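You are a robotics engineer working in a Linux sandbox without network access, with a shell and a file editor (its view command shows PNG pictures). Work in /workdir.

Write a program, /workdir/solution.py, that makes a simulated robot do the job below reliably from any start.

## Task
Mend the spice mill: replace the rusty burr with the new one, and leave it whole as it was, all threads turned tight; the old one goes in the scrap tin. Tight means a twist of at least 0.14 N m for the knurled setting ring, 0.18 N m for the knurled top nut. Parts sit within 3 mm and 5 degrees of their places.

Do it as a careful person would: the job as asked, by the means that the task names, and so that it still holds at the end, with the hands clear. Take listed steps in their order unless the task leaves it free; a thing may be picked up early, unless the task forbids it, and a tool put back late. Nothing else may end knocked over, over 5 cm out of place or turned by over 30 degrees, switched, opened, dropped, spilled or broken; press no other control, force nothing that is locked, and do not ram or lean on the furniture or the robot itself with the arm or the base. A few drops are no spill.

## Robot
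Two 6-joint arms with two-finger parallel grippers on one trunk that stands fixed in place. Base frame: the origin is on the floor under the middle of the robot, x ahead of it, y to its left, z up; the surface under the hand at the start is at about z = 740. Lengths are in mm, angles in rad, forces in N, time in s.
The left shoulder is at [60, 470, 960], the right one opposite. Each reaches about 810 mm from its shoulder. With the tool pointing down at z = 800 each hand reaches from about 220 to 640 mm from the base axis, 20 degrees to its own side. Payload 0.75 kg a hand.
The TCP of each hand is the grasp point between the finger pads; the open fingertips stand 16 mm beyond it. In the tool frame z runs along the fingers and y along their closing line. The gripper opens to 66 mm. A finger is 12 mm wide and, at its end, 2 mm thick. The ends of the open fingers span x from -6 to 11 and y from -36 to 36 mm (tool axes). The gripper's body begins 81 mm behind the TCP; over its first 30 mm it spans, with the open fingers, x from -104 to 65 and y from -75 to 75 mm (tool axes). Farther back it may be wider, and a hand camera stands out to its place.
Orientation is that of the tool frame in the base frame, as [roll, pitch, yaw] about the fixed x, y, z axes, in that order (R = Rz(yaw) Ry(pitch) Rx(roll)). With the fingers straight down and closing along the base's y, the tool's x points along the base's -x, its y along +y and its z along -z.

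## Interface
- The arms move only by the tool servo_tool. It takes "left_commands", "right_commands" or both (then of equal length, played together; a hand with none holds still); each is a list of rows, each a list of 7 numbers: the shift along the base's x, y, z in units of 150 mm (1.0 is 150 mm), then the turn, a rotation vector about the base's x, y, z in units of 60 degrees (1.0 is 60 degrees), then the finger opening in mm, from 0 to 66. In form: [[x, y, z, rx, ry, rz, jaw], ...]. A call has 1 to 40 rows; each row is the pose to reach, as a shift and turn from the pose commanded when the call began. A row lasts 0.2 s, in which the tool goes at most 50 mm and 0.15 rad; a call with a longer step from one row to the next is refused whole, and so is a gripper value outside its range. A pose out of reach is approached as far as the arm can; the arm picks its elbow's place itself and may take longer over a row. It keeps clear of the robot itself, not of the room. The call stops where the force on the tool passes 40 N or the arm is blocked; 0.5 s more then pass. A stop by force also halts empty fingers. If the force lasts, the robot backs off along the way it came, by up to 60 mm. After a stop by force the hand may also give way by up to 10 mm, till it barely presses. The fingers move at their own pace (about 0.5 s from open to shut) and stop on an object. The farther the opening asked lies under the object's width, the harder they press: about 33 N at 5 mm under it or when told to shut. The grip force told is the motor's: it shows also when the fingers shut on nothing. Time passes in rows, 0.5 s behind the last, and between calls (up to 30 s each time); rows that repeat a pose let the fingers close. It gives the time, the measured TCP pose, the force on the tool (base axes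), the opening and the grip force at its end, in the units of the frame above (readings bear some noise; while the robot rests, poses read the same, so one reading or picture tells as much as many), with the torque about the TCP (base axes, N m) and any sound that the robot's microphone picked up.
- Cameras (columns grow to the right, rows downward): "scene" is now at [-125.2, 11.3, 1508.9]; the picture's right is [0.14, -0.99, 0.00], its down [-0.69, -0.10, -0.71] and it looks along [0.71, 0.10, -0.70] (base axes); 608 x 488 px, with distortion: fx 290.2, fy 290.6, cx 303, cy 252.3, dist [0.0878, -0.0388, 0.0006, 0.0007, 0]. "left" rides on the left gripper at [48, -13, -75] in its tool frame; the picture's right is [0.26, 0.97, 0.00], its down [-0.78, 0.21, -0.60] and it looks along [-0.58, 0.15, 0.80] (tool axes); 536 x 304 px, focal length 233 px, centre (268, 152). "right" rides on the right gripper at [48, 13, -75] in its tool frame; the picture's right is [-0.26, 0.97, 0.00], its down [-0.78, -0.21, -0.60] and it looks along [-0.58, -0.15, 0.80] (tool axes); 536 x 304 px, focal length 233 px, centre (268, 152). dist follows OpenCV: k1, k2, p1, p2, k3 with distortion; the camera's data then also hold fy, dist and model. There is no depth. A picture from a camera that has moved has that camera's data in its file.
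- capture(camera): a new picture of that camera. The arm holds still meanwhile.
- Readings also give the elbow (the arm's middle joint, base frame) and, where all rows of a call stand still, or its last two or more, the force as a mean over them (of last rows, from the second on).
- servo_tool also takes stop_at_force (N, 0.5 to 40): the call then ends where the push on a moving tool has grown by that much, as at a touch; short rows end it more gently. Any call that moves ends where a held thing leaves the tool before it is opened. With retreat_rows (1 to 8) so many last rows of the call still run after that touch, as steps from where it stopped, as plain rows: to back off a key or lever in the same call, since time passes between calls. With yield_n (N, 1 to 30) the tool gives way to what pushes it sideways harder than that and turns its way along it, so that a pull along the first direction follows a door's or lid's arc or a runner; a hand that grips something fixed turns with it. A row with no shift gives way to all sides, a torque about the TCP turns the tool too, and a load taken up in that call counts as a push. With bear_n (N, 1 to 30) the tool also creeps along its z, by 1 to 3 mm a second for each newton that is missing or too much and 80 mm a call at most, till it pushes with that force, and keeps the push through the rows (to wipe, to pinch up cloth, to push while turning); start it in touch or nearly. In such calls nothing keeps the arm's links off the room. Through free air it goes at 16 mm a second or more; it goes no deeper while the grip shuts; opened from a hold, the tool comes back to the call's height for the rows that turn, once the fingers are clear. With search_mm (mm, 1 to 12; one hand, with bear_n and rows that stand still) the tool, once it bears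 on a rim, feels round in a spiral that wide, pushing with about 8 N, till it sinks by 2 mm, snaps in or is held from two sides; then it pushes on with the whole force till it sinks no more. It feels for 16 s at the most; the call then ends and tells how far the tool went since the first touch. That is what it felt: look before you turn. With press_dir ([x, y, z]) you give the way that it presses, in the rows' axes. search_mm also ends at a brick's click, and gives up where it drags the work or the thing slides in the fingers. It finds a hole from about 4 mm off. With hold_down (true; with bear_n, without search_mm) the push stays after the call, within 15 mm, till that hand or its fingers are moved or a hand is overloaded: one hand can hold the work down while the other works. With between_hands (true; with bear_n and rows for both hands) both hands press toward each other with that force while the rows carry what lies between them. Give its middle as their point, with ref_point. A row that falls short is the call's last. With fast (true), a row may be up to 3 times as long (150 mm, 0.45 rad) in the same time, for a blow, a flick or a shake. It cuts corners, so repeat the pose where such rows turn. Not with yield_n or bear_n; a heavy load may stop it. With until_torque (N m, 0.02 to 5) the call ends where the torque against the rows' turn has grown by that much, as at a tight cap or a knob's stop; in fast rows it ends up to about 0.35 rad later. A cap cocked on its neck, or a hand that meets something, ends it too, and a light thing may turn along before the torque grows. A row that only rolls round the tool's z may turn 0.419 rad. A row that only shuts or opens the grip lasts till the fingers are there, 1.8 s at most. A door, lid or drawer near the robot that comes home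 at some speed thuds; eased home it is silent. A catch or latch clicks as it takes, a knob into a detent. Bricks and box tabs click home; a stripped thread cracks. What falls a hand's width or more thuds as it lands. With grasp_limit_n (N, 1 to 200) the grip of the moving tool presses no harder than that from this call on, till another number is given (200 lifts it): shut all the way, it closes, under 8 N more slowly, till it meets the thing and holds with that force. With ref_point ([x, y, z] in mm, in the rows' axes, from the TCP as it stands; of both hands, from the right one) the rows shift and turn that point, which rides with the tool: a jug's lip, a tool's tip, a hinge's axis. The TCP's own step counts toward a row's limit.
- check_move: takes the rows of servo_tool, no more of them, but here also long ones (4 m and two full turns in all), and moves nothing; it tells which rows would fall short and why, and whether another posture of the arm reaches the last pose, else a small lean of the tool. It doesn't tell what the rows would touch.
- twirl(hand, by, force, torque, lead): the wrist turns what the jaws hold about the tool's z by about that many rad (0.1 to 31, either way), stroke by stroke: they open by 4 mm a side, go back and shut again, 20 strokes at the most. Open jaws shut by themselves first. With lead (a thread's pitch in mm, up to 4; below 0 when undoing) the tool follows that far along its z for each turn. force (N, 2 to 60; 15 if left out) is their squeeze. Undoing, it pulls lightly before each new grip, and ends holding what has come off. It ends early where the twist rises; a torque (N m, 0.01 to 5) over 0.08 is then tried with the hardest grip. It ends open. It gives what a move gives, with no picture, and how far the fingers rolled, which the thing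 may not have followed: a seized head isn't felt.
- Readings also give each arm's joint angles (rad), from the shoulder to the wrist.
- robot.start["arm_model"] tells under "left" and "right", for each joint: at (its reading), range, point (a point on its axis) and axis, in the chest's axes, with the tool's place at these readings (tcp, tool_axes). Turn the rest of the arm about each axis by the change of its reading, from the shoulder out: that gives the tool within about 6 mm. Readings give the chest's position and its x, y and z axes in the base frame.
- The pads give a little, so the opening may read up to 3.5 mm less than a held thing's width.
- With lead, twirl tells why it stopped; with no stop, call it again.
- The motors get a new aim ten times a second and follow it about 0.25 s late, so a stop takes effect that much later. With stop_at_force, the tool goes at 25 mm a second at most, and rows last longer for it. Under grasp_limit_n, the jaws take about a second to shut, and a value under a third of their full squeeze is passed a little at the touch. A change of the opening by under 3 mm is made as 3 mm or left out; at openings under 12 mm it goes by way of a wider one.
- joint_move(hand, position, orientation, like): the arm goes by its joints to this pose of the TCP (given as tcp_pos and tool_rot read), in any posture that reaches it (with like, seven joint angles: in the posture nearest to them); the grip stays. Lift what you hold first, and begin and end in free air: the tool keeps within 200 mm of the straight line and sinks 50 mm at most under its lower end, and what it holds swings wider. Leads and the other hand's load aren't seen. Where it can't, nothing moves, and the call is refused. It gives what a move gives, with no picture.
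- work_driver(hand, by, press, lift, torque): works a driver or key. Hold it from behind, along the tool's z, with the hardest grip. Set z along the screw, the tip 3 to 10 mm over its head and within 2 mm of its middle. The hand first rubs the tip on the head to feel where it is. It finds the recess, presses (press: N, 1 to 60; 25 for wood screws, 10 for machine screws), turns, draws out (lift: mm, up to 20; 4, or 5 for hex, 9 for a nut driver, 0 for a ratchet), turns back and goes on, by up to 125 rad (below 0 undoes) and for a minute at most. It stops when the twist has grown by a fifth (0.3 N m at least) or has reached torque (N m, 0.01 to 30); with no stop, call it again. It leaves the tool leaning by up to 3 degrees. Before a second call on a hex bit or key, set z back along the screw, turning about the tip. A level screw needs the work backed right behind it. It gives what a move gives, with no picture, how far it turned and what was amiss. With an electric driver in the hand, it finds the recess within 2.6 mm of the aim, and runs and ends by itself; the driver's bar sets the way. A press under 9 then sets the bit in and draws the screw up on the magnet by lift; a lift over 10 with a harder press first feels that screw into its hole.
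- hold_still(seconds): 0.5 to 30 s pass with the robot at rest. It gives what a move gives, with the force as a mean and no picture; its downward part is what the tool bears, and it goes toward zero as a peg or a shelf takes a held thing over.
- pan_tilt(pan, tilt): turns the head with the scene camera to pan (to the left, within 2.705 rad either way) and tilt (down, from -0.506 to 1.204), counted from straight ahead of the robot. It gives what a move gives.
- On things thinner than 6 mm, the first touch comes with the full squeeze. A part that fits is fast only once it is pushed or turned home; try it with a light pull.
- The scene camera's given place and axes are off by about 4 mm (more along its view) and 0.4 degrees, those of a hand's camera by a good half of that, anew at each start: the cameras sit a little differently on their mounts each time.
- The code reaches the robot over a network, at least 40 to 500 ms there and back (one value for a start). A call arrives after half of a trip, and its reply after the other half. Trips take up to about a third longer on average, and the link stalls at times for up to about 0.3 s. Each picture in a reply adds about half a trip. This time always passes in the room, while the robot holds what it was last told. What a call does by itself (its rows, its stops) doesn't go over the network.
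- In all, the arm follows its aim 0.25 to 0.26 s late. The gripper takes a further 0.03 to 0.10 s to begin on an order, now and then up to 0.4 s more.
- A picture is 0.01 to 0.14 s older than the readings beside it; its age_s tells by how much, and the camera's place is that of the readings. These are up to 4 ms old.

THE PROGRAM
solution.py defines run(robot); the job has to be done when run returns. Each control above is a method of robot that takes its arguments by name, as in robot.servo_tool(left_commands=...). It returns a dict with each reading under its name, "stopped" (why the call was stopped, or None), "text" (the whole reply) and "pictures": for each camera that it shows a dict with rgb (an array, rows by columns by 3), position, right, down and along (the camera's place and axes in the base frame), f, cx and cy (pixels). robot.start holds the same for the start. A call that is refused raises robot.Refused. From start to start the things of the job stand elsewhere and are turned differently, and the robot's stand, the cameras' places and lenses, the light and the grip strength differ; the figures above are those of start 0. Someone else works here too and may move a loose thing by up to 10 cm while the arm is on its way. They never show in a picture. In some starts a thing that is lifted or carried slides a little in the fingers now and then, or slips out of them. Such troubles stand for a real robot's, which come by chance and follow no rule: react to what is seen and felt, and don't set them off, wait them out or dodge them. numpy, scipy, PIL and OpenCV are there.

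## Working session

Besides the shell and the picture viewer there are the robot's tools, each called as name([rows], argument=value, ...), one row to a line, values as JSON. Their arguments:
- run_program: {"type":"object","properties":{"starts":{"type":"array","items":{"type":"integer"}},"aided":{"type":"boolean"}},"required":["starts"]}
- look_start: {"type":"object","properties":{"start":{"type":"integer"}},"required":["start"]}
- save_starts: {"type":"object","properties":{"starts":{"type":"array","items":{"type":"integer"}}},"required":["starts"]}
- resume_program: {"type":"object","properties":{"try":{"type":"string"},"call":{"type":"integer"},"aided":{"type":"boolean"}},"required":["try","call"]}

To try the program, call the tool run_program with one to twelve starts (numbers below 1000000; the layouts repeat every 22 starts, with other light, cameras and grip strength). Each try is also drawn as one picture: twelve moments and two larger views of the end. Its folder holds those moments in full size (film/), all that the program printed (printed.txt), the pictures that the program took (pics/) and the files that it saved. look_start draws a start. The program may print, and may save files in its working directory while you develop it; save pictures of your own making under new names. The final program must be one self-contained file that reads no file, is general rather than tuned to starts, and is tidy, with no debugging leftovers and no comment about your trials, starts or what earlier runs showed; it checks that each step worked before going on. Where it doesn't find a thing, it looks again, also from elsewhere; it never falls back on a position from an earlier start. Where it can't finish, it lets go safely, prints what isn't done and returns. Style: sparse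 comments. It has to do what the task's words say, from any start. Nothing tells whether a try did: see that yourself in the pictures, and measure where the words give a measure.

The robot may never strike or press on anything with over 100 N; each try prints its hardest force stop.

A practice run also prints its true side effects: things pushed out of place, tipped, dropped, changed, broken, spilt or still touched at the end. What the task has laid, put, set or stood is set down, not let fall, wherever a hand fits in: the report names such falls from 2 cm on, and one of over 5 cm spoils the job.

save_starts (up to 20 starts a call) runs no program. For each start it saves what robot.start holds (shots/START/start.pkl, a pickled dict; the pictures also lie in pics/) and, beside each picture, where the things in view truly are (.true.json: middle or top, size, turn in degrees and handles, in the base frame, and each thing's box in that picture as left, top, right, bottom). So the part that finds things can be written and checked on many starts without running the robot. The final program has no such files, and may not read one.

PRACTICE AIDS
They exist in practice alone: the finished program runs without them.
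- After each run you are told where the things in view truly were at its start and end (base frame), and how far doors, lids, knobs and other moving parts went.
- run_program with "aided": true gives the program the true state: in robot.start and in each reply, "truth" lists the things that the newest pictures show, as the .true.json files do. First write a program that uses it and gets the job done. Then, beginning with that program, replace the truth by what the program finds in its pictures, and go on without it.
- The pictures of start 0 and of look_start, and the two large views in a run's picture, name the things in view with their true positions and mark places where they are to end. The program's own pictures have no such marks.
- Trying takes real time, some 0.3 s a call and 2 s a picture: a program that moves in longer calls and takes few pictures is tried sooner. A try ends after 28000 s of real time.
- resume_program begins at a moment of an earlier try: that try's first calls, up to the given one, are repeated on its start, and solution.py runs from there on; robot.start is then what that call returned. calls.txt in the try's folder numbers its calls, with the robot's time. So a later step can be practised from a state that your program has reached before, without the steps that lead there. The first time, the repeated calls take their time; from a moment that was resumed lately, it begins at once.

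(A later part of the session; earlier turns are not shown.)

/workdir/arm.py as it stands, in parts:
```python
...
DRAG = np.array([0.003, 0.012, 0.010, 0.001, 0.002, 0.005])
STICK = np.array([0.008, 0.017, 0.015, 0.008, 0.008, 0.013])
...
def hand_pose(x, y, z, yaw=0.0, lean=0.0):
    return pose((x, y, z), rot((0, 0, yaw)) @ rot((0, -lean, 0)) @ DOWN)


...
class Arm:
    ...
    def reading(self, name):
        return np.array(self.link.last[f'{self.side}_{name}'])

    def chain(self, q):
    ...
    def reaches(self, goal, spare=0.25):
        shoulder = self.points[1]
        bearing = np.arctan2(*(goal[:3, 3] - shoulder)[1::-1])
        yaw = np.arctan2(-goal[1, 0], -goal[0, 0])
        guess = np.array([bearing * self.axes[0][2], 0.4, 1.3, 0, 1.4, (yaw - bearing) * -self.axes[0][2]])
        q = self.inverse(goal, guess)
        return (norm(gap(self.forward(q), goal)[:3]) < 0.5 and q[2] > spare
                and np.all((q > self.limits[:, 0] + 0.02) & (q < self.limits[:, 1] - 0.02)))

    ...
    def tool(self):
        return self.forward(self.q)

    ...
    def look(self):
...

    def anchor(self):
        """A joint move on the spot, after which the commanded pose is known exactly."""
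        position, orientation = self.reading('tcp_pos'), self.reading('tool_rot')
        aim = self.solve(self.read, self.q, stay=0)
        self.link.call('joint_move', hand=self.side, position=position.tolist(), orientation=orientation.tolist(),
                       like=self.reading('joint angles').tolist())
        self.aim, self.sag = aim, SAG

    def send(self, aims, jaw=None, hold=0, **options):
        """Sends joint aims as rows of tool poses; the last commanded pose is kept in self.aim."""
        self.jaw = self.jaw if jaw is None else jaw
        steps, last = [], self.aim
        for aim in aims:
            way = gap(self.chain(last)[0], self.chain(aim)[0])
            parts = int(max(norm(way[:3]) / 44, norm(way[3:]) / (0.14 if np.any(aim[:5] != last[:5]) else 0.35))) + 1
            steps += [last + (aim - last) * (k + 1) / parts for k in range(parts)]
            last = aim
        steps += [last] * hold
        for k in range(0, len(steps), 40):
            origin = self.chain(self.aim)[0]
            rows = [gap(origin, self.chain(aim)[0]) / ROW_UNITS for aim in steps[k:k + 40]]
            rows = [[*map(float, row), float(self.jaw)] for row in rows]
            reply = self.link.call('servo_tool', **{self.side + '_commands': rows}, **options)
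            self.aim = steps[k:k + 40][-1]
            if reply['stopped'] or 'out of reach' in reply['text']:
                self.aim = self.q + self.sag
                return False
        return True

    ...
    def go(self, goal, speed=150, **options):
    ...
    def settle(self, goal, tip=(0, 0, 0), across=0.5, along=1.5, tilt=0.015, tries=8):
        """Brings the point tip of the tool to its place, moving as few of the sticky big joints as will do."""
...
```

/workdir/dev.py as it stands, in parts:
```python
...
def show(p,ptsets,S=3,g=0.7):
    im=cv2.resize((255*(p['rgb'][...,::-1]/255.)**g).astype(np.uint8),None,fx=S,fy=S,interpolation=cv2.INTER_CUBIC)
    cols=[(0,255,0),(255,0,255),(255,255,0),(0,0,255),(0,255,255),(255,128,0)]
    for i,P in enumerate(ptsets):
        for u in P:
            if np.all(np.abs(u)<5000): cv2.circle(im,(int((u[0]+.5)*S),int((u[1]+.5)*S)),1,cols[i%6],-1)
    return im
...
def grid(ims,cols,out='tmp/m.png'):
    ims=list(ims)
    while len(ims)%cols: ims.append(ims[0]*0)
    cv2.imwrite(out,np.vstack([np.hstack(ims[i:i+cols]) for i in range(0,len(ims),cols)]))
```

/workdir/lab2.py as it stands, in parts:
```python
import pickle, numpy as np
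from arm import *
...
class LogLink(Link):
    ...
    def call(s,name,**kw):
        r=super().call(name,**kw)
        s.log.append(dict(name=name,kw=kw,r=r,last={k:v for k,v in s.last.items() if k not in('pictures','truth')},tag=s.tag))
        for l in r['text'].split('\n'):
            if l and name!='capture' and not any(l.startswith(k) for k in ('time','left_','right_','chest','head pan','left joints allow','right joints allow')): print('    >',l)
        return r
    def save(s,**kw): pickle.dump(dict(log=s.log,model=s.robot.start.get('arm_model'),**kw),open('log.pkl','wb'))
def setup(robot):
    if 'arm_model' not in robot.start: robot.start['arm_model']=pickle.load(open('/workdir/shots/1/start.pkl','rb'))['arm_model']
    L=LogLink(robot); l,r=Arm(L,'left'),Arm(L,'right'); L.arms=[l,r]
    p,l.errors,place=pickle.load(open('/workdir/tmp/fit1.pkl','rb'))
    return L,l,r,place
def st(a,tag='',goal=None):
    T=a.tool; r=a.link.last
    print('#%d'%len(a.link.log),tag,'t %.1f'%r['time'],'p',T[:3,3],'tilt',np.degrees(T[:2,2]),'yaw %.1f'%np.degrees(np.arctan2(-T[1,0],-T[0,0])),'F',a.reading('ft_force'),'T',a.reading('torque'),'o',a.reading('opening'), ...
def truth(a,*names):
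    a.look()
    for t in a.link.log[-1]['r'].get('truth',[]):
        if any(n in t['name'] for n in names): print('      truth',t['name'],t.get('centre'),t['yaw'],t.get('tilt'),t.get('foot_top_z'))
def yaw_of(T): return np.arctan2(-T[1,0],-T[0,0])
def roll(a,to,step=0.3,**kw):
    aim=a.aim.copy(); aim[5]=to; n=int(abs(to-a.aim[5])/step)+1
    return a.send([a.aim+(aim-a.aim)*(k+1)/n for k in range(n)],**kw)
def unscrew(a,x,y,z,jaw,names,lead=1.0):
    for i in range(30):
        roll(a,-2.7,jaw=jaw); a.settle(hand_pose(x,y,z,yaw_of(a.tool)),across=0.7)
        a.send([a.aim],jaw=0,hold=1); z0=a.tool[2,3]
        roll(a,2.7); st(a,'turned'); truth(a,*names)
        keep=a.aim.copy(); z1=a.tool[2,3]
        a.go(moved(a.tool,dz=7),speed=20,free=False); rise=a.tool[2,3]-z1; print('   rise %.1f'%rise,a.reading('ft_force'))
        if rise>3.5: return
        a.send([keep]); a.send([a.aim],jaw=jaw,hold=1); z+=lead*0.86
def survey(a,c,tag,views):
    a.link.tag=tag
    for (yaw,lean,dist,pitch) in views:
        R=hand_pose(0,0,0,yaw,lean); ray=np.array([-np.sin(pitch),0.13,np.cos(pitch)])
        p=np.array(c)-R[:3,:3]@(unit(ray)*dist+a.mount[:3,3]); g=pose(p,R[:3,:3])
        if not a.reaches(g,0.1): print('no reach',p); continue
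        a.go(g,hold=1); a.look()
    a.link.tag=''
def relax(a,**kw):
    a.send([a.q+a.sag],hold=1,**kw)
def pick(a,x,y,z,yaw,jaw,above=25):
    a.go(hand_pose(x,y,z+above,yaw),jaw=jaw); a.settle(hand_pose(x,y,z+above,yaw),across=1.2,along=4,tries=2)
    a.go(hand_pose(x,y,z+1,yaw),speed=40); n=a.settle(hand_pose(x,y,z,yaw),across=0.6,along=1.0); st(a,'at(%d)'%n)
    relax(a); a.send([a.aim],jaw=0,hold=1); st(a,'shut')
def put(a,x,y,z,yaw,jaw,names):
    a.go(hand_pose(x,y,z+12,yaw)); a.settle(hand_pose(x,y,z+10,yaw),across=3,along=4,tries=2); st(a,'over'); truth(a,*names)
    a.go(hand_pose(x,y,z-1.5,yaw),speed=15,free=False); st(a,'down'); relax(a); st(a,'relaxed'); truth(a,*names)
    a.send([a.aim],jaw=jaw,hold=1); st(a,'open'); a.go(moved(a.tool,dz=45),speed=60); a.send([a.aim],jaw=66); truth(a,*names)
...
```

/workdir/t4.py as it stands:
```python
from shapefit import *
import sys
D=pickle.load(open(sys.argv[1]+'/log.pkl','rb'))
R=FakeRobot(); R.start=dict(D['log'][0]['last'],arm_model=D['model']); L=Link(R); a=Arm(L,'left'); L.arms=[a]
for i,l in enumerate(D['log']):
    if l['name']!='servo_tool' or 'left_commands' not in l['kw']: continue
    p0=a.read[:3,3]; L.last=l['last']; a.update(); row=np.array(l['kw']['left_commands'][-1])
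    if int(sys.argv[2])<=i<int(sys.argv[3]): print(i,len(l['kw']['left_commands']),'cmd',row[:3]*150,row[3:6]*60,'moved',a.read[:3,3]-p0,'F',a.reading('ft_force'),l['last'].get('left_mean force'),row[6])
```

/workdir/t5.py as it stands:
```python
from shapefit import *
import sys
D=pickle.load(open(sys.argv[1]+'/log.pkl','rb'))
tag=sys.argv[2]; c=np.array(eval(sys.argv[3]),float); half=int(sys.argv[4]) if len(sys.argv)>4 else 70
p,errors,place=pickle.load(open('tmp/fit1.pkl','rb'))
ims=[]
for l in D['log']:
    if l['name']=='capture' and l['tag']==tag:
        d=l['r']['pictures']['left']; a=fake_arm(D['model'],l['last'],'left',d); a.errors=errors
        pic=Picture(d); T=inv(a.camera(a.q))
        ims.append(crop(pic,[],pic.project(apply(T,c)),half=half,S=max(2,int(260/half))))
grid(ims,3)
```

View /workdir/runs/010_start1/film.png

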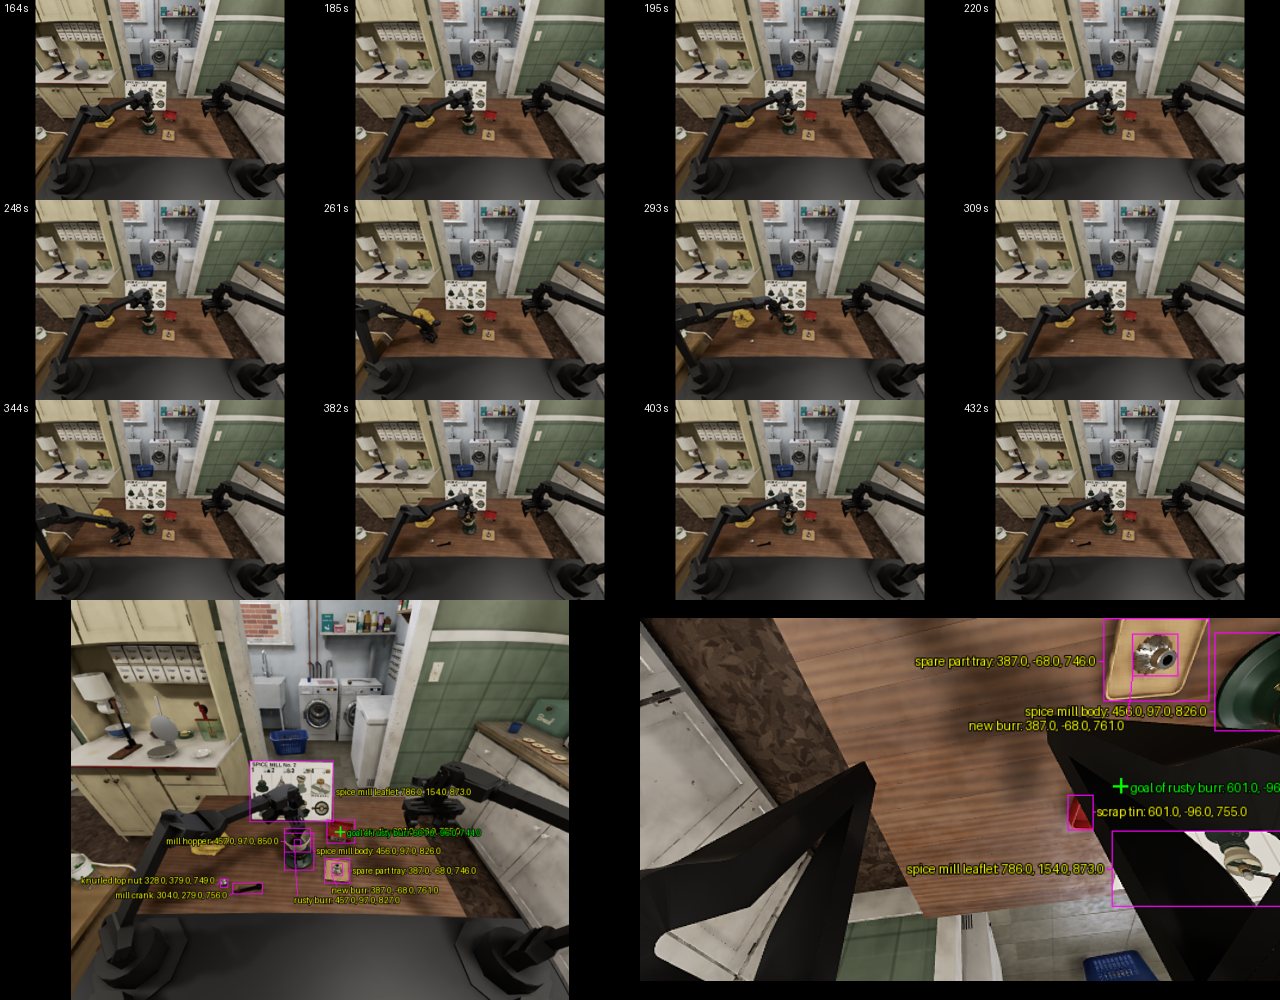

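```bash
cd /workdir && python3 - <<'E'
from shapefit import *
D=pickle.load(open('runs/010_start1/log.pkl','rb'))
print(np.array(D['model']['left']['range']))
for i,l in enumerate(D['log']):
    if 'out of reach' in l['r']['text']: print(i,l['last']['left_joint angles'],l['last']['left_tcp_pos'])
E
python3 t4.py runs/010_start1 30 80; cat runs/010_start1/calls.txt | sed -n 196,204p
```

```text
[[-3.05  3.05]
 [-1.82  1.22]
 [ 0.    0.  ]
 [ 0.03  3.11]
 [-3.05  3.05]
 [-1.83  2.2 ]
 [-3.05  3.05]]
39 [0.679, 0.101, 0.0, 2.639, -0.346, 0.047, 0.309] [277.0, 298.8, 789.0]
41 [0.682, 0.105, 0.0, 2.644, -0.356, 0.028, 0.295] [276.0, 297.2, 788.4]
30 4 cmd [ 2.88 -3.77 51.84] [-1.06 -0.73 -0.04] moved [ 2.5 -3.  46.8] F [ 0.5 -0.1 -2.3] None 40.0
31 1 cmd [0. 0. 0.] [0. 0. 0.] moved [-0.1  0.   0.7] F [ 0.  -1.1 -0.8] [-0.35, -0.44, -1.35] 66.0
33 22 cmd [-33.23  36.69  -2.45] [   0.48   -5.4  -130.98] moved [-30.6  31.4   2.1] F [ 1.8 -1.4 -0.9] None 66.0
35 12 cmd [ 12.21 -23.23  -3.52] [ 0.97  2.7  68.99] moved [ 11.5 -18.7  -1.2] F [-1.9  1.4  0.8] None 66.0
37 22 cmd [-3.6  62.63 -0.53] [  -1.28   -4.51 -126.17] moved [-2.6 57.3 -2.8] F [ 2.  -1.5 -1.4] None 66.0
39 12 cmd [-27.04 -19.64 -24.4 ] [-24.29 -16.94  57.25] moved [-18.9  -9.2 -15.7] F [ 0.1 -0.2 -0.9] None 66.0
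41 9 cmd [ 36.62  25.53 -11.99] [-12.39  -6.51 -41.79] moved [-1.  -1.6 -0.6] F [ 0.1 -1.   0.4] None 66.0
43 7 cmd [ 73.7  -63.15 171.09] [ 8.64 20.86 15.7 ] moved [ 70.1 -60.4 164.2] F [-2.3  0.7  0. ] None 66.0
44 7 cmd [ 101.33 -135.74  -19.28] [ -0.64  -0.98 -18.78] moved [ 104.  -131.9  -21.9] F [-3.8  3.8 -0.7] None 66.0
46 9 cmd [-21.39  -3.53  -4.71] [ 0.32  1.85 46.48] moved [-18.2  -5.5 -13.6] F [ 4.  -2.1 -0.4] None 66.0
48 6 cmd [-14.37  -0.24  -5.95] [  0.51 -28.94   2.78] moved [-15.8  -0.8  -3.3] F [ 2.6 -2.1 -0.8] None 66.0
50 9 cmd [ 9.02 33.19  7.05] [  4.39   8.35 -47.26] moved [ 4.2 32.3 13.2] F [-2.4  1.7 -0.5] None 66.0
52 8 cmd [ 28.7  -16.64   1.08] [ 15.89   5.56 -41.12] moved [ 32.  -15.    1.4] F [-3.4  2.4 -1.1] None 66.0
54 14 cmd [  5.   -13.98  17.98] [ 0.58  4.42 86.23] moved [  6.8 -13.1  17. ] F [-2.3  3.  -0.6] None 52.0
55 5 cmd [ -0.03  -0.54 -53.25] [0.55 0.52 0.1 ] moved [  0.7  -1.4 -47.5] F [-0.5 -0.7  0.5] None 52.0
56 12 cmd [-0.05 -0.02  0.  ] [  3.03   7.1  161.74] moved [ -4.   -2.1 -11. ] F [ 0.8 -1.   0.6] None 52.0
57 3 cmd [ 4.81 -0.83 13.18] [-0.97 -1.01  0.22] moved [ 1.3 -0.7  3. ] F [ 0.  -0.1 -2.4] None 52.0
58 3 cmd [-0.46  1.65  4.71] [-0.93 -0.77  0.86] moved [ 2.2 -0.8 10.9] F [ 2.6 -2.6 -0.2] None 52.0
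59 3 cmd [  0.53   0.09 -12.35] [ 1.23  1.51 -0.77] moved [-0.4  2.2 -1.6] F [-2.4  2.4 -0.2] None 52.0
60 2 cmd [-1.64 -0.1   2.61] [-0.52 -0.66  0.1 ] moved [ 0.5  0.  -6.7] F [ 3.  -3.1 -0.7] None 52.0
61 2 cmd [0. 0. 0.] [0. 0. 0.] moved [0.1 0.  0.1] F [ 1.  -2.5 -0.2] [1.66, -2.33, -0.15] 0.0
62 1 cmd [ 0. -0.  0.] [0.02 0.55 8.58] moved [0.  0.2 0. ] F [ 2.4 -1.2  0.1] None 0.0
63 1 cmd [ 0. -0.  0.] [0.02 0.55 8.58] moved [0.  0.2 0. ] F [ 0.  -0.6 -2.6] None 0.0
64 1 cmd [ 0. -0.  0.] [0.02 0.55 8.58] moved [-0.2  0.4  0. ] F [ 2.2 -1.6  0.8] None 0.0
65 17 cmd [-0.    0.03 -0.  ] [ -0.15  -4.92 -76.2 ] moved [-0.6 -2.   1.6] F [ 1.3 -2.1  0. ] None 0.0
67 2 cmd [-0.05 -1.37 -5.01] [-0.53  0.12 -0.78] moved [ 0.   0.  -0.1] F [ 1.3 -0.8  4.5] None 0.0
68 2 cmd [0. 0. 0.] [0. 0. 0.] moved [ 0.8 -0.8 -1.3] F [ 1.1 -2.9  0.7] [1.82, -1.44, 1.36] 52.0
69 18 cmd [-0.   -0.02  0.  ] [ 0.25  3.79 51.43] moved [ 0.5  2.3 -3.7] F [-1.1  0.6 -0.8] None 52.0
70 3 cmd [-0.31 -1.    9.02] [ 0.55 -0.17  0.89] moved [0.8 1.5 5.9] F [-1.2  0.6  0. ] None 52.0
71 3 cmd [-1.16 -1.63  1.22] [-0.28  0.1  -0.8 ] moved [-0.8 -1.4  2.2] F [-0.9  0.6 -1.2] None 52.0
72 3 cmd [0.77 0.6  1.27] [-0.32  0.33  0.51] moved [-0.7 -0.6  0.4] F [ 0.5  0.6 -0.6] [-0.28, 0.06, -0.93] 52.0
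73 3 cmd [-2.3  -0.02  4.5 ] [ 0.1  -0.64  0.05] moved [ 0.9 -0.1  3.8] F [ 3.3 -3.  -0.6] None 52.0
74 3 cmd [ -0.28  -0.57 -12.35] [ 1.42  1.5  -0.16] moved [-1.7 -0.1 -1.4] F [-2.7  4.  -0.9] None 52.0
75 2 cmd [0.1  1.87 2.57] [-0.31 -0.38  0.1 ] moved [-0.7  0.7  0.2] F [-3.7  2.9  0. ] None 52.0
76 2 cmd [0. 0. 0.] [0. 0. 0.] moved [0.3 0.1 0. ] F [-0.4 -0.4  4.3] [-0.54, 0.8, 3.52] 0.0
77 18 cmd [ 0.    0.02 -0.  ] [ -0.88  -2.76 -51.73] moved [ 0.3 -0.7  1.4] F [-1.5  1.5  4.5] None 0.0
79 2 cmd [-0.15  0.15  1.64] [-0.49  0.56 -1.  ] moved [-0.1  0.   0.1] F [0.4 0.3 2.1] None 0.0
196 295.7 s servo_tool
197 295.9 s capture
198 298.0 s servo_tool
199 298.8 s joint_move
200 299.0 s capture
201 301.7 s servo_tool
202 305.4 s servo_tool
203 306.8 s servo_tool
204 308.0 s servo_tool
```

```bash
cd /workdir && python3 - <<'E'
s=open('arm.py').read()
a=s.index("    def anchor(self):"); b=s.index("    def send(")
s=s[:a]+'''    def anchor(self):
        """A joint move on the spot, after which the commanded pose is known exactly."""
        aim = self.q + self.sag
        T = self.chain(aim)[0]
        angles = [np.arctan2(T[2, 1], T[2, 2]), -np.arcsin(T[2, 0]), np.arctan2(T[1, 0], T[0, 0])]
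        self.link.call('joint_move', hand=self.side, position=T[:3, 3].tolist(), orientation=list(map(float, angles)),
                       like=self.reading('joint angles').tolist())
        self.aim = aim

'''+s[b:]
s=s.replace("""                self.aim = self.q + self.sag
                return False""","""                self.anchor()
                return False""")
s=s.replace("and q[2] > spare\n","and q[2] > spare and q[4] > 0.35\n")
open('arm.py','w').write(s)
E
cat >> lab2.py <<'E'
def nudge(a,dz,**kw):
    J=a.chain(a.q)[1]; d=dz/J[2,1]; aim=a.q+a.sag; aim[1]+=d+np.sign(d)*DRAG[1]
    first=aim.copy(); first[1]+=np.sign(d)*max(STICK[1]-DRAG[1]-abs(d),0)
    z=a.tool[2,3]; a.send([first,aim],hold=2,**kw); return a.tool[2,3]-z
E
cat > solution.py <<'E'
import sys,time; sys.path.insert(0,'/workdir')
from lab2 import *
def run(robot):
    t0=time.time()
    L,a,r,(x,y,yaw)=setup(robot)
    a.jaw=0; st(a,'start'); a.anchor(); st(a,'anchored'); a.look()
    for i in range(12):
        a.send([a.aim],jaw=50); roll(a,-2.7); st(a,'back')
        n=a.settle(hand_pose(x,y,898+i*0.5,yaw_of(a.tool)),across=1.2,along=2.5)
        if n: st(a,'at(%d)'%n)
        a.send([a.aim],jaw=0); roll(a,2.7); st(a,'turned')
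        rise=nudge(a,4); print('  rise %.1f'%rise,a.reading('ft_force')); truth(a,'ring')
        if rise>2.5: break
        relax(a)
    a.go(hand_pose(x,y,950,yaw_of(a.tool)),speed=50); L.tag='ringheld'; truth(a,'ring','body','hopper')
    roll(a,0); a.look(); a.go(hand_pose(x-60,y+70,950,-0.8)); a.look(); a.go(hand_pose(400,330,900,-0.5)); a.look(); L.tag=''
    put(a,400,330,757,-0.5,52,['ring'])
    survey(a,(400,330,746),'ringtable',[(-0.5,0,130,0.45),(0.7,0,130,0.45),(-1.5,0,140,0.6),(-0.5,0.3,130,0.6)])
    a.go(hand_pose(400,250,960,-0.5))
    survey(a,(x,y,880),'hopper',[(-0.8,0,150,0.4),(0,0,150,0.6),(0.,0.5,160,0.55),(-0.8,0.3,170,0.6),(-1.5,0.0,150,0.5)])
    a.go(hand_pose(x,y,950,0)); print('wall',time.time()-t0)
    L.save()
E
tail -2 runs/010_start1/calls.txt
```

```text
291 431.8 s servo_tool
292 431.9 s capture
```

resume_program(try="010_start1", call=292, aided=true)

```text
start 1: the program ran to its end; ended at 658 s after 133 calls; force stops 0; side effects: none; picture: runs/011_start1/film.png
truly, at the start (base frame, mm): spice mill body middle [456.0, 97.0, 826.0], turned -78.0 degrees; new burr middle [387.0, -68.0, 761.0], turned -97.0 degrees; mill hopper middle [457.0, 97.0, 850.0], turned -78.0 degrees; mill crank middle [449.0, 136.0, 907.0], turned -78.0 degrees; knurled setting ring middle [457.0, 97.0, 884.0], turned -78.0 degrees; knurled top nut middle [457.0, 97.0, 910.0], turned -78.0 degrees; rusty burr middle [457.0, 97.0, 827.0], turned -78.0 degrees; scrap tin top [601.0, -96.0, 744.0], turned -104.0 degrees; spare part tray middle [387.0, -68.0, 746.0], turned -97.0 degrees; small yellow t-shirt middle [562.0, 541.0, 774.0], its own corners (two of the hem, then the upper outer ends) [[562.0, 472.0, 742.0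], [562.0, 529.0, 741.0], [656.0, 570.0, 741.0], [480.0, 482.0, 745.0]], the middle of its top edge [567.0, 632.0, 741.0], 21% lying open
truly, at the end (base frame, mm): spice mill body middle [456.0, 97.0, 826.0], turned -78.0 degrees; new burr middle [387.0, -68.0, 761.0], turned -97.0 degrees; mill hopper middle [457.0, 96.0, 850.0], turned 37.0 degrees; mill crank middle [304.0, 279.0, 756.0], turned -76.0 degrees; knurled setting ring middle [403.0, 327.0, 746.0], turned 86.0 degrees; knurled top nut middle [328.0, 379.0, 749.0], turned 87.0 degrees; rusty burr middle [457.0, 97.0, 827.0], turned -78.0 degrees; scrap tin top [601.0, -96.0, 744.0], turned -104.0 degrees; spare part tray middle [387.0, -68.0, 746.0], turned -97.0 degrees; scrap tin middle [601.0, -96.0, 755.0], turned -104.0 degrees; spice mill leaflet middle [786.0, 154.0, 873.0], turned -91.0 degrees
7.06  96.49 902.81] tilt [0.35 0.38] yaw 111.0 F [ 1.1 -0.6  0.7] T [-0.03 -0.02 -0.06] o 35.1 33.2
  rise 0.9 [ 4.1 -2.2 -0.7]
      truth knurled setting ring [457.0, 97.0, 890.0] 21.0 0 [884.0, 896.0]
#77 back t 574.3 p [457.47  95.53 904.92] tilt [0.54 0.16] yaw 162.4 F [ 1.9 -1.2 -0.1] T [0.   0.02 0.05] o 50.1 0.0
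#79 turned t 580.0 p [457.    96.21 905.45] tilt [0.59 0.25] yaw 110.9 F [-1.9  0.2  0.1] T [ 0.02  0.01 -0.01] o 34.2 33.1
  rise 0.1 [ 2.8 -1.1 -1.4]
      truth knurled setting ring [456.0, 97.0, 890.0] -28.0 1 [884.0, 896.0]
#84 back t 588.2 p [457.46  95.14 907.45] tilt [ 0.7  -0.05] yaw 162.4 F [ 1.6 -1.3  0.7] T [0.04 0.   0.  ] o 50.1 0.0
#85 at(1) t 589.4 p [456.88  96.96 901.62] tilt [0.16 0.69] yaw 162.6 F [-0.2 -0.2  1.3] T [ 0.04 -0.01 -0.02] o 50.1 0.0
#87 turned t 595.2 p [457.27  97.16 901.44] tilt [0.27 0.88] yaw 110.3 F [-0.8  1.3  3.5] T [ 0.06  0.05 -0.02] o 34.2 32.3
  rise 0.7 [ 0.4 -1.6 -0.7]
      truth knurled setting ring [457.0, 97.0, 890.0] -81.0 0 [883.0, 896.0]
#92 back t 603.2 p [457.18  97.15 901.45] tilt [0.27 0.9 ] yaw 162.4 F [ 0.6 -1.5 -0.7] T [ 0.01 -0.04  0.02] o 50.4 0.0
#93 at(1) t 604.5 p [457.53  96.01 901.85] tilt [0.44 0.55] yaw 162.4 F [ 2.1 -0.5 -1.3] T [ 0.02  0.01 -0.02] o 50.4 0.1
#95 turned t 610.3 p [457.1   95.72 905.02] tilt [0.44 0.44] yaw 110.5 F [-1.   1.1 -1.5] T [-0.04 -0.01 -0.04] o 34.8 32.9
  rise 0.6 [ 2.5 -1.7 -2. ]
      truth knurled setting ring [456.0, 97.0, 893.0] -134.0 0 [886.0, 899.0]
      truth spice mill body [456.0, 97.0, 826.0] -78.0 0 [740.0, 912.0]
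      truth mill hopper [457.0, 96.0, 850.0] 37.0 0 [822.0, 878.0]
      truth knurled setting ring [454.0, 97.0, 933.0] -134.0 1 [927.0, 939.0]
#107 over t 622.8 p [398.57 328.82 769.2 ] tilt [-0.18 -0.06] yaw -28.8 F [ 0.5 -0.2 -0.1] T [ 0.03  0.04 -0.02] o 34.8 32.5
      truth knurled setting ring [403.0, 327.0, 753.0] 86.0 1 [747.0, 759.0]
#109 down t 624.6 p [398.33 328.64 761.36] tilt [-0.34 -0.15] yaw -28.6 F [-9.1  4.5 18.8] T [ 0.07 -0.01  0.06] o 34.8 32.5
#110 relaxed t 625.6 p [398.15 328.65 761.46] tilt [-0.45 -0.1 ] yaw -28.6 F [-1.1  0.2 -0.8] T [-0.07 -0.03 -0.01] o 34.8 32.7
      truth knurled setting ring [403.0, 327.0, 746.0] 86.0 0 [740.0, 752.0]
#112 open t 627.4 p [398.35 328.76 761.56] tilt [-0.45 -0.09] yaw -28.6 F [ 0.6 -0.5 -1. ] T [ 0.    0.03 -0.01] o 51.9 0.1
      truth knurled setting ring [403.0, 327.0, 746.0] 86.0 0 [740.0, 752.0]
no reach [369.65 342.6  769.08]
wall 443.0789179801941
```

```bash
cd /workdir; cat runs/011_start1/printed.txt | cut -c1-170 | head -50
```

```text
#0 start t 431.9 p [457.64  96.47 898.42] tilt [-0.47 -1.13] yaw 111.4 F [ 0.3 -0.3  4.9] T [ 0.12  0.03 -0.05] o 34.2 33.0
#1 anchored t 432.8 p [457.5  96.5 898.5] tilt [-0.5  -1.04] yaw 111.4 F [-1.7  0.4  0.8] T [-0.01  0.    0.  ] o 34.2 33.3
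#4 back t 438.3 p [457.76  95.83 898.08] tilt [-0.46 -1.27] yaw 163.2 F [ 1.4 -1.4  0.2] T [-0.03 -0.01  0.05] o 50.1 0.1
#6 at(2) t 440.8 p [458.6   97.49 897.51] tilt [-0.03 -0.67] yaw 162.7 F [ 2.1 -1.8  0.1] T [ 0.04 -0.05 -0.02] o 50.1 0.1
#8 turned t 446.1 p [457.4   96.18 898.15] tilt [-0.23 -0.8 ] yaw 111.1 F [ 0.9 -0.9  0.5] T [-0.03  0.    0.  ] o 34.5 33.5
  rise 0.2 [ 2.4 -2.  -0.2]
      truth knurled setting ring [457.0, 97.0, 889.0] 73.0 1 [883.0, 896.0]
#13 back t 454.1 p [456.89  95.38 899.32] tilt [-0.41 -0.98] yaw 162.8 F [-1.3  1.9 -0.6] T [-0.05  0.01  0.04] o 50.4 0.0
#15 at(2) t 456.7 p [458.31  96.85 899.21] tilt [-0.   -0.56] yaw 162.5 F [-0.8  1.1  0.4] T [-0.05 -0.01 -0.01] o 50.4 0.0
#17 turned t 462.6 p [457.52  96.13 899.2 ] tilt [-0.05 -0.48] yaw 111.0 F [-2.2  1.4  0.8] T [ 0.02  0.06 -0.02] o 35.1 32.7
  rise 0.1 [ 1.  -1.8 -1. ]
      truth knurled setting ring [457.0, 97.0, 889.0] 22.0 1 [883.0, 895.0]
#22 back t 470.6 p [457.91  95.94 899.1 ] tilt [ 0.01 -0.57] yaw 162.7 F [0.5 0.3 0. ] T [0.02 0.01 0.  ] o 50.1 0.1
#24 turned t 476.2 p [457.36  95.69 899.03] tilt [ 0.07 -0.48] yaw 111.1 F [1.5 0.1 1.3] T [ 0.01  0.01 -0.02] o 34.2 32.4
  rise 0.0 [ 2.2 -2.2 -0.5]
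      truth knurled setting ring [457.0, 97.0, 889.0] -28.0 1 [883.0, 895.0]
#29 back t 484.0 p [457.55  95.39 898.96] tilt [ 0.33 -0.67] yaw 162.8 F [-0.9  2.2  0.4] T [-0.02 -0.04  0.04] o 50.1 0.2
#31 turned t 489.5 p [457.71  95.62 899.16] tilt [ 0.39 -0.51] yaw 111.1 F [0.6 0.9 4.4] T [ 0.01  0.07 -0.05] o 34.2 32.4
  rise 0.9 [ 1.8 -1.2 -2.8]
      truth knurled setting ring [457.0, 97.0, 890.0] -82.0 1 [883.0, 896.0]
#36 back t 497.5 p [457.34  96.3  897.88] tilt [ 0.22 -0.22] yaw 162.7 F [-0.5  0.7 -0.5] T [-0.01 -0.03  0.02] o 50.1 0.1
#38 turned t 502.9 p [457.3   96.66 898.05] tilt [ 0.16 -0.22] yaw 110.9 F [-0.5  0.9  0.3] T [-0.02  0.   -0.02] o 35.1 33.2
  rise 0.1 [ 1.5 -2.2 -0.3]
      truth knurled setting ring [457.0, 97.0, 889.0] -132.0 0 [883.0, 895.0]
#43 back t 510.9 p [456.62  96.72 897.17] tilt [ 0.12 -0.18] yaw 162.5 F [ 0.4 -1.3 -0.3] T [ 0.03 -0.01  0.  ] o 50.1 0.1
#45 at(2) t 513.4 p [457.18  96.86 899.04] tilt [ 0.43 -0.21] yaw 162.1 F [ 2.1 -0.2 -0.4] T [-0.03  0.    0.03] o 50.1 0.1
#47 turned t 519.2 p [456.74  97.09 900.33] tilt [ 0.45 -0.21] yaw 110.5 F [ 1.  -0.7  0.2] T [ 0.   -0.03 -0.02] o 34.8 32.7
  rise 0.3 [ 1.7 -1.7 -0.6]
      truth knurled setting ring [457.0, 97.0, 890.0] 176.0 1 [884.0, 896.0]
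#52 back t 527.2 p [455.94  97.   899.41] tilt [ 0.34 -0.25] yaw 162.4 F [-0.5  1.5 -0.4] T [ 0.03 -0.03  0.  ] o 49.8 0.0
#53 at(1) t 528.4 p [457.44  95.66 899.44] tilt [ 0.8  -0.63] yaw 162.0 F [ 1.9 -2.   0. ] T [ 0.01  0.01 -0.02] o 49.8 0.1
#55 turned t 534.4 p [457.28  95.82 899.68] tilt [ 0.84 -0.6 ] yaw 110.8 F [ 1.9 -0.6  2.6] T [-0.04  0.05 -0.04] o 34.2 33.4
  rise 0.9 [ 4.5 -3.7 -1.4]
      truth knurled setting ring [457.0, 97.0, 890.0] 125.0 1 [884.0, 896.0]
#60 back t 542.5 p [457.16  95.72 900.39] tilt [ 1.  -0.8] yaw 162.6 F [ 0.7 -0.9  0.2] T [ 0.   -0.01 -0.01] o 50.1 0.2
#62 at(2) t 544.9 p [456.47  97.6  901.  ] tilt [0.04 0.56] yaw 162.0 F [-0.6  0.4  0.1] T [-0.03 -0.01 -0.05] o 50.1 0.0
#64 turned t 550.8 p [456.92  96.93 901.25] tilt [0.28 0.48] yaw 110.5 F [-0.2  0.1  0. ] T [-0.02 -0.02 -0.03] o 34.8 32.8
  rise 0.3 [ 1.7 -1.9 -0.9]
      truth knurled setting ring [456.0, 97.0, 889.0] 73.0 0 [883.0, 896.0]
#69 back t 558.9 p [456.1   97.76 902.7 ] tilt [-0.03  0.69] yaw 162.4 F [-1.7  1.1 -0.3] T [-0.01 -0.02  0.02] o 49.8 0.0
#70 at(1) t 560.1 p [457.1   96.54 902.82] tilt [0.29 0.36] yaw 162.5 F [ 1.7 -0.1  0.4] T [ 0.07  0.   -0.04] o 49.8 0.1
#72 turned t 566.1 p [457.06  96.49 902.81] tilt [0.35 0.38] yaw 111.0 F [ 1.1 -0.6  0.7] T [-0.03 -0.02 -0.06] o 35.1 33.2
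  rise 0.9 [ 4.1 -2.2 -0.7]
      truth knurled setting ring [457.0, 97.0, 890.0] 21.0 0 [884.0, 896.0]
#77 back t 574.3 p [457.47  95.53 904.92] tilt [0.54 0.16] yaw 162.4 F [ 1.9 -1.2 -0.1] T [0.   0.02 0.05] o 50.1 0.0
#79 turned t 580.0 p [457.    96.21 905.45] tilt [0.59 0.25] yaw 110.9 F [-1.9  0.2  0.1] T [ 0.02  0.01 -0.01] o 34.2 33.1
  rise 0.1 [ 2.8 -1.1 -1.4]
      truth knurled setting ring [456.0, 97.0, 890.0] -28.0 1 [884.0, 896.0]
#84 back t 588.2 p [457.46  95.14 907.45] tilt [ 0.7  -0.05] yaw 162.4 F [ 1.6 -1.3  0.7] T [0.04 0.   0.  ] o 50.1 0.0
#85 at(1) t 589.4 p [456.88  96.96 901.62] tilt [0.16 0.69] yaw 162.6 F [-0.2 -0.2  1.3] T [ 0.04 -0.01 -0.02] o 50.1 0.0
```

```bash
cd /workdir && python3 t5.py runs/011_start1 hopper "(457,97,880)" 65 && cp tmp/m.png tmp/m1.png && python3 - <<'E'
from shapefit import *
D=pickle.load(open('runs/011_start1/log.pkl','rb'))
ims=[l['r']['pictures']['left']['rgb'] for l in D['log'] if l['name']=='capture' and l['tag']=='ringheld']
D=pickle.load(open('runs/010_start1/log.pkl','rb'))
ims+=[l['r']['pictures']['left']['rgb'] for l in D['log'] if l['name']=='capture' and l['tag']=='crankheld'][:2]
grid([show(dict(rgb=i[::-1,::-1]),[],S=1.5 if 0 else 2)[:, 100:900] for i in ims],2,'tmp/m2.png')
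E
```

```text
(no output)
```

View /workdir/tmp/m1.png

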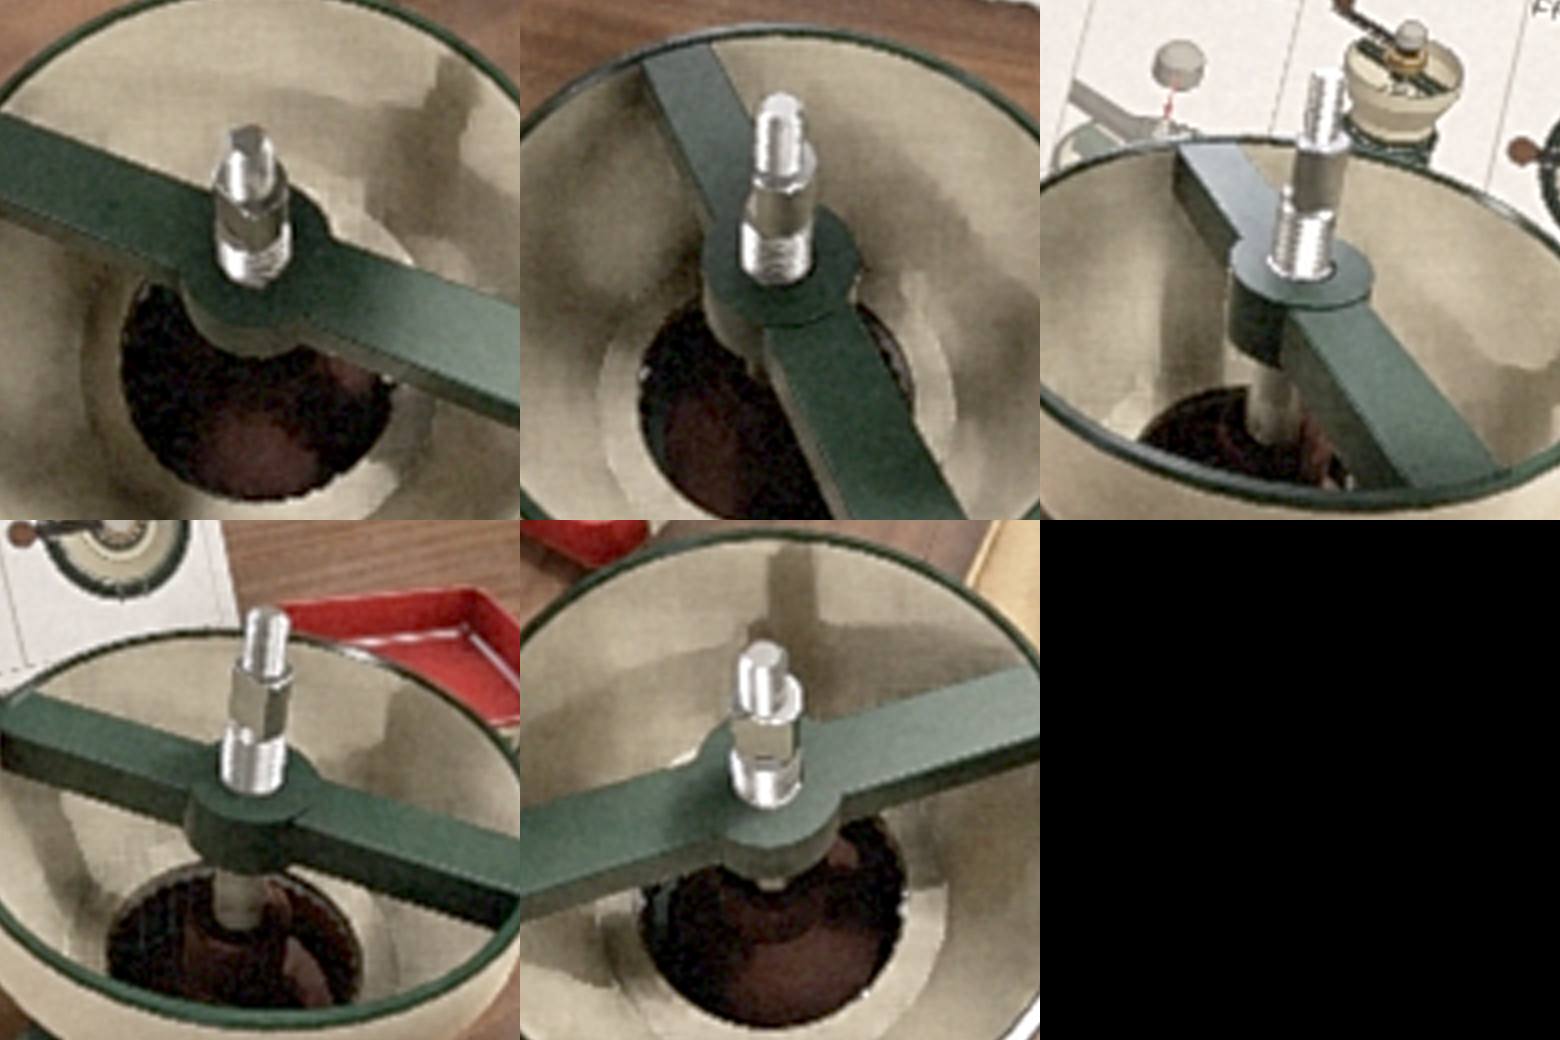

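View /workdir/tmp/m2.png

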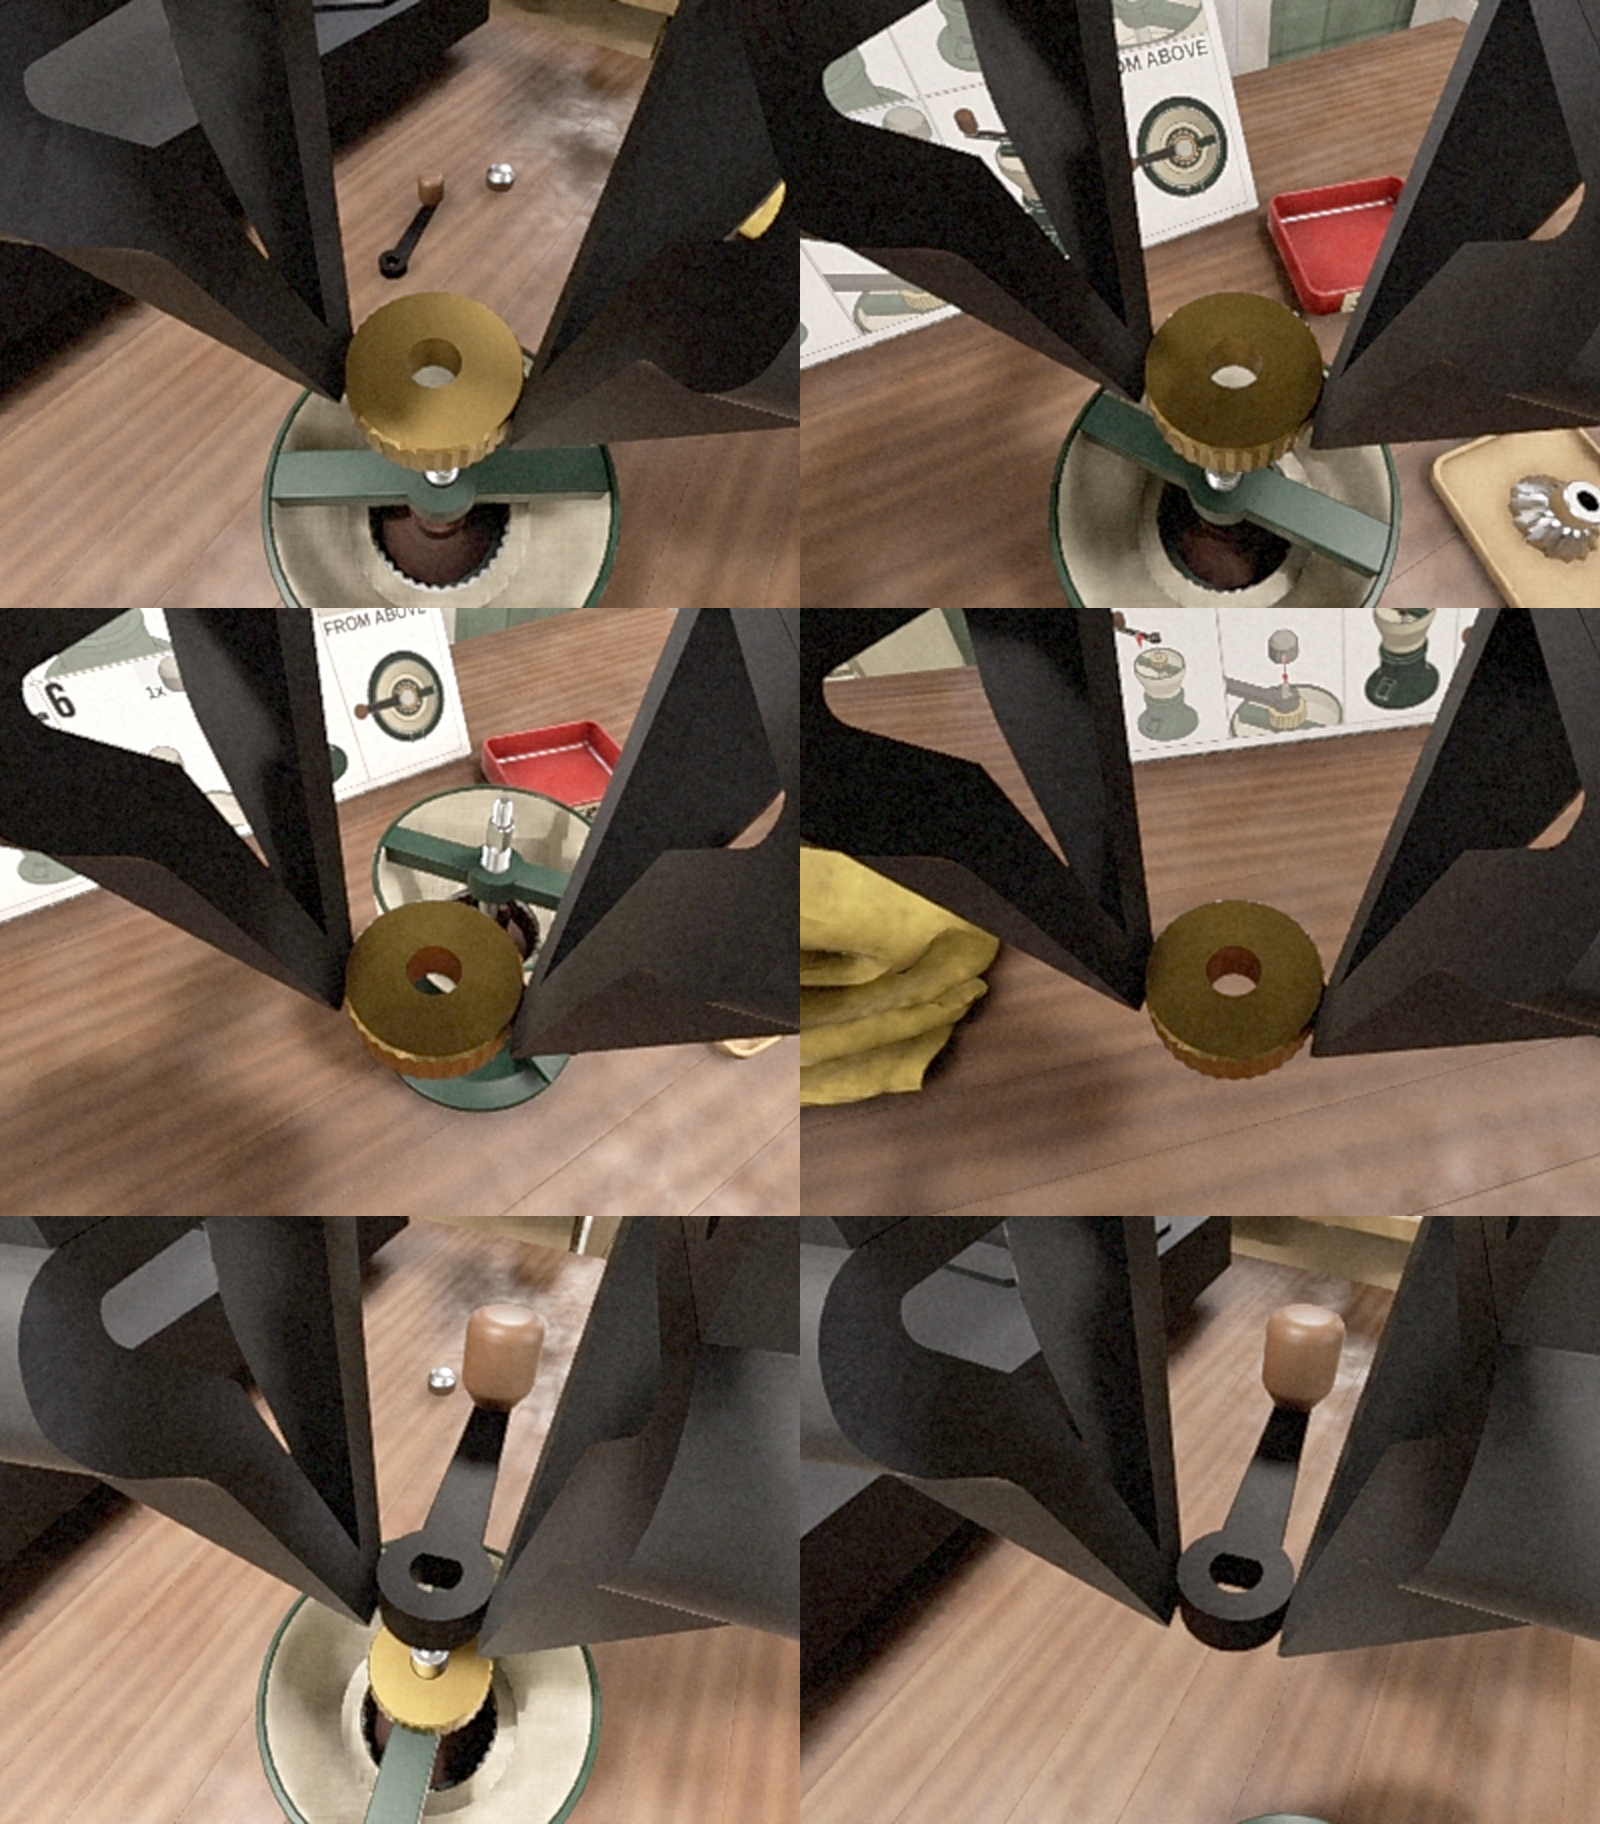

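```bash
cd /workdir && python3 - <<'E'
s=open('lab2.py').read()
s=s.replace("import pickle, numpy as np","import pickle, time, numpy as np")
s=s.replace("        r=super().call(name,**kw)\n","        t0=time.time(); r=super().call(name,**kw); wall=time.time()-t0\n").replace("tag=s.tag))","tag=s.tag,wall=wall,aims=[getattr(a,'aim',None) for a in s.arms]))")
s=s.replace("def truth(a,*names):\n    a.look()\n    for t in a.link.log[-1]['r'].get('truth',[]):","def truth(a,*names,look=True):\n    if look: a.look()\n    for t in a.link.log[-1]['r'].get('truth',[]):")
open('lab2.py','w').write(s)
E
cat > solution.py <<'E'
import sys,time; sys.path.insert(0,'/workdir')
from lab2 import *
def run(robot):
    L,a,r,(x,y,yaw)=setup(robot)
    a.anchor(); a.look(); g=np.radians(37)
    a.go(hand_pose(x,y,940,g),jaw=42)
    pick(a,x,y,872,g,42,above=30); L.tag='hopperheld'; truth(a,'hopper','body')
    for z in (900,930,968):
        a.go(hand_pose(x,y,z,g),speed=40); st(a,'up'); truth(a,'hopper','body')
    a.go(hand_pose(x-20,y+60,968,g)); a.look(); a.go(hand_pose(510,275,968,g)); a.go(hand_pose(510,275,850,g)); a.look(); L.tag=''
    put(a,510,275,790,g,42,['hopper'])
    a.go(hand_pose(510,275,860,g))
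    survey(a,(510,275,780),'hoppertable',[(0.5,0,170,0.5),(-0.5,0,170,0.6),(-0.5,0.5,180,0.6)])
    a.go(hand_pose(420,200,950,-0.5))
    survey(a,(x,y,840),'burr',[(-0.8,0,200,0.35),(0,0,200,0.6),(0.,0.5,190,0.55),(-0.8,0.4,180,0.65),(-1.5,0.0,200,0.5),(0.8,0.4,190,0.6)])
    a.go(hand_pose(x,y,950,-0.75))
    L.save()
E
tail -1 runs/011_start1/calls.txt
```

```text
425 658.0 s servo_tool
```

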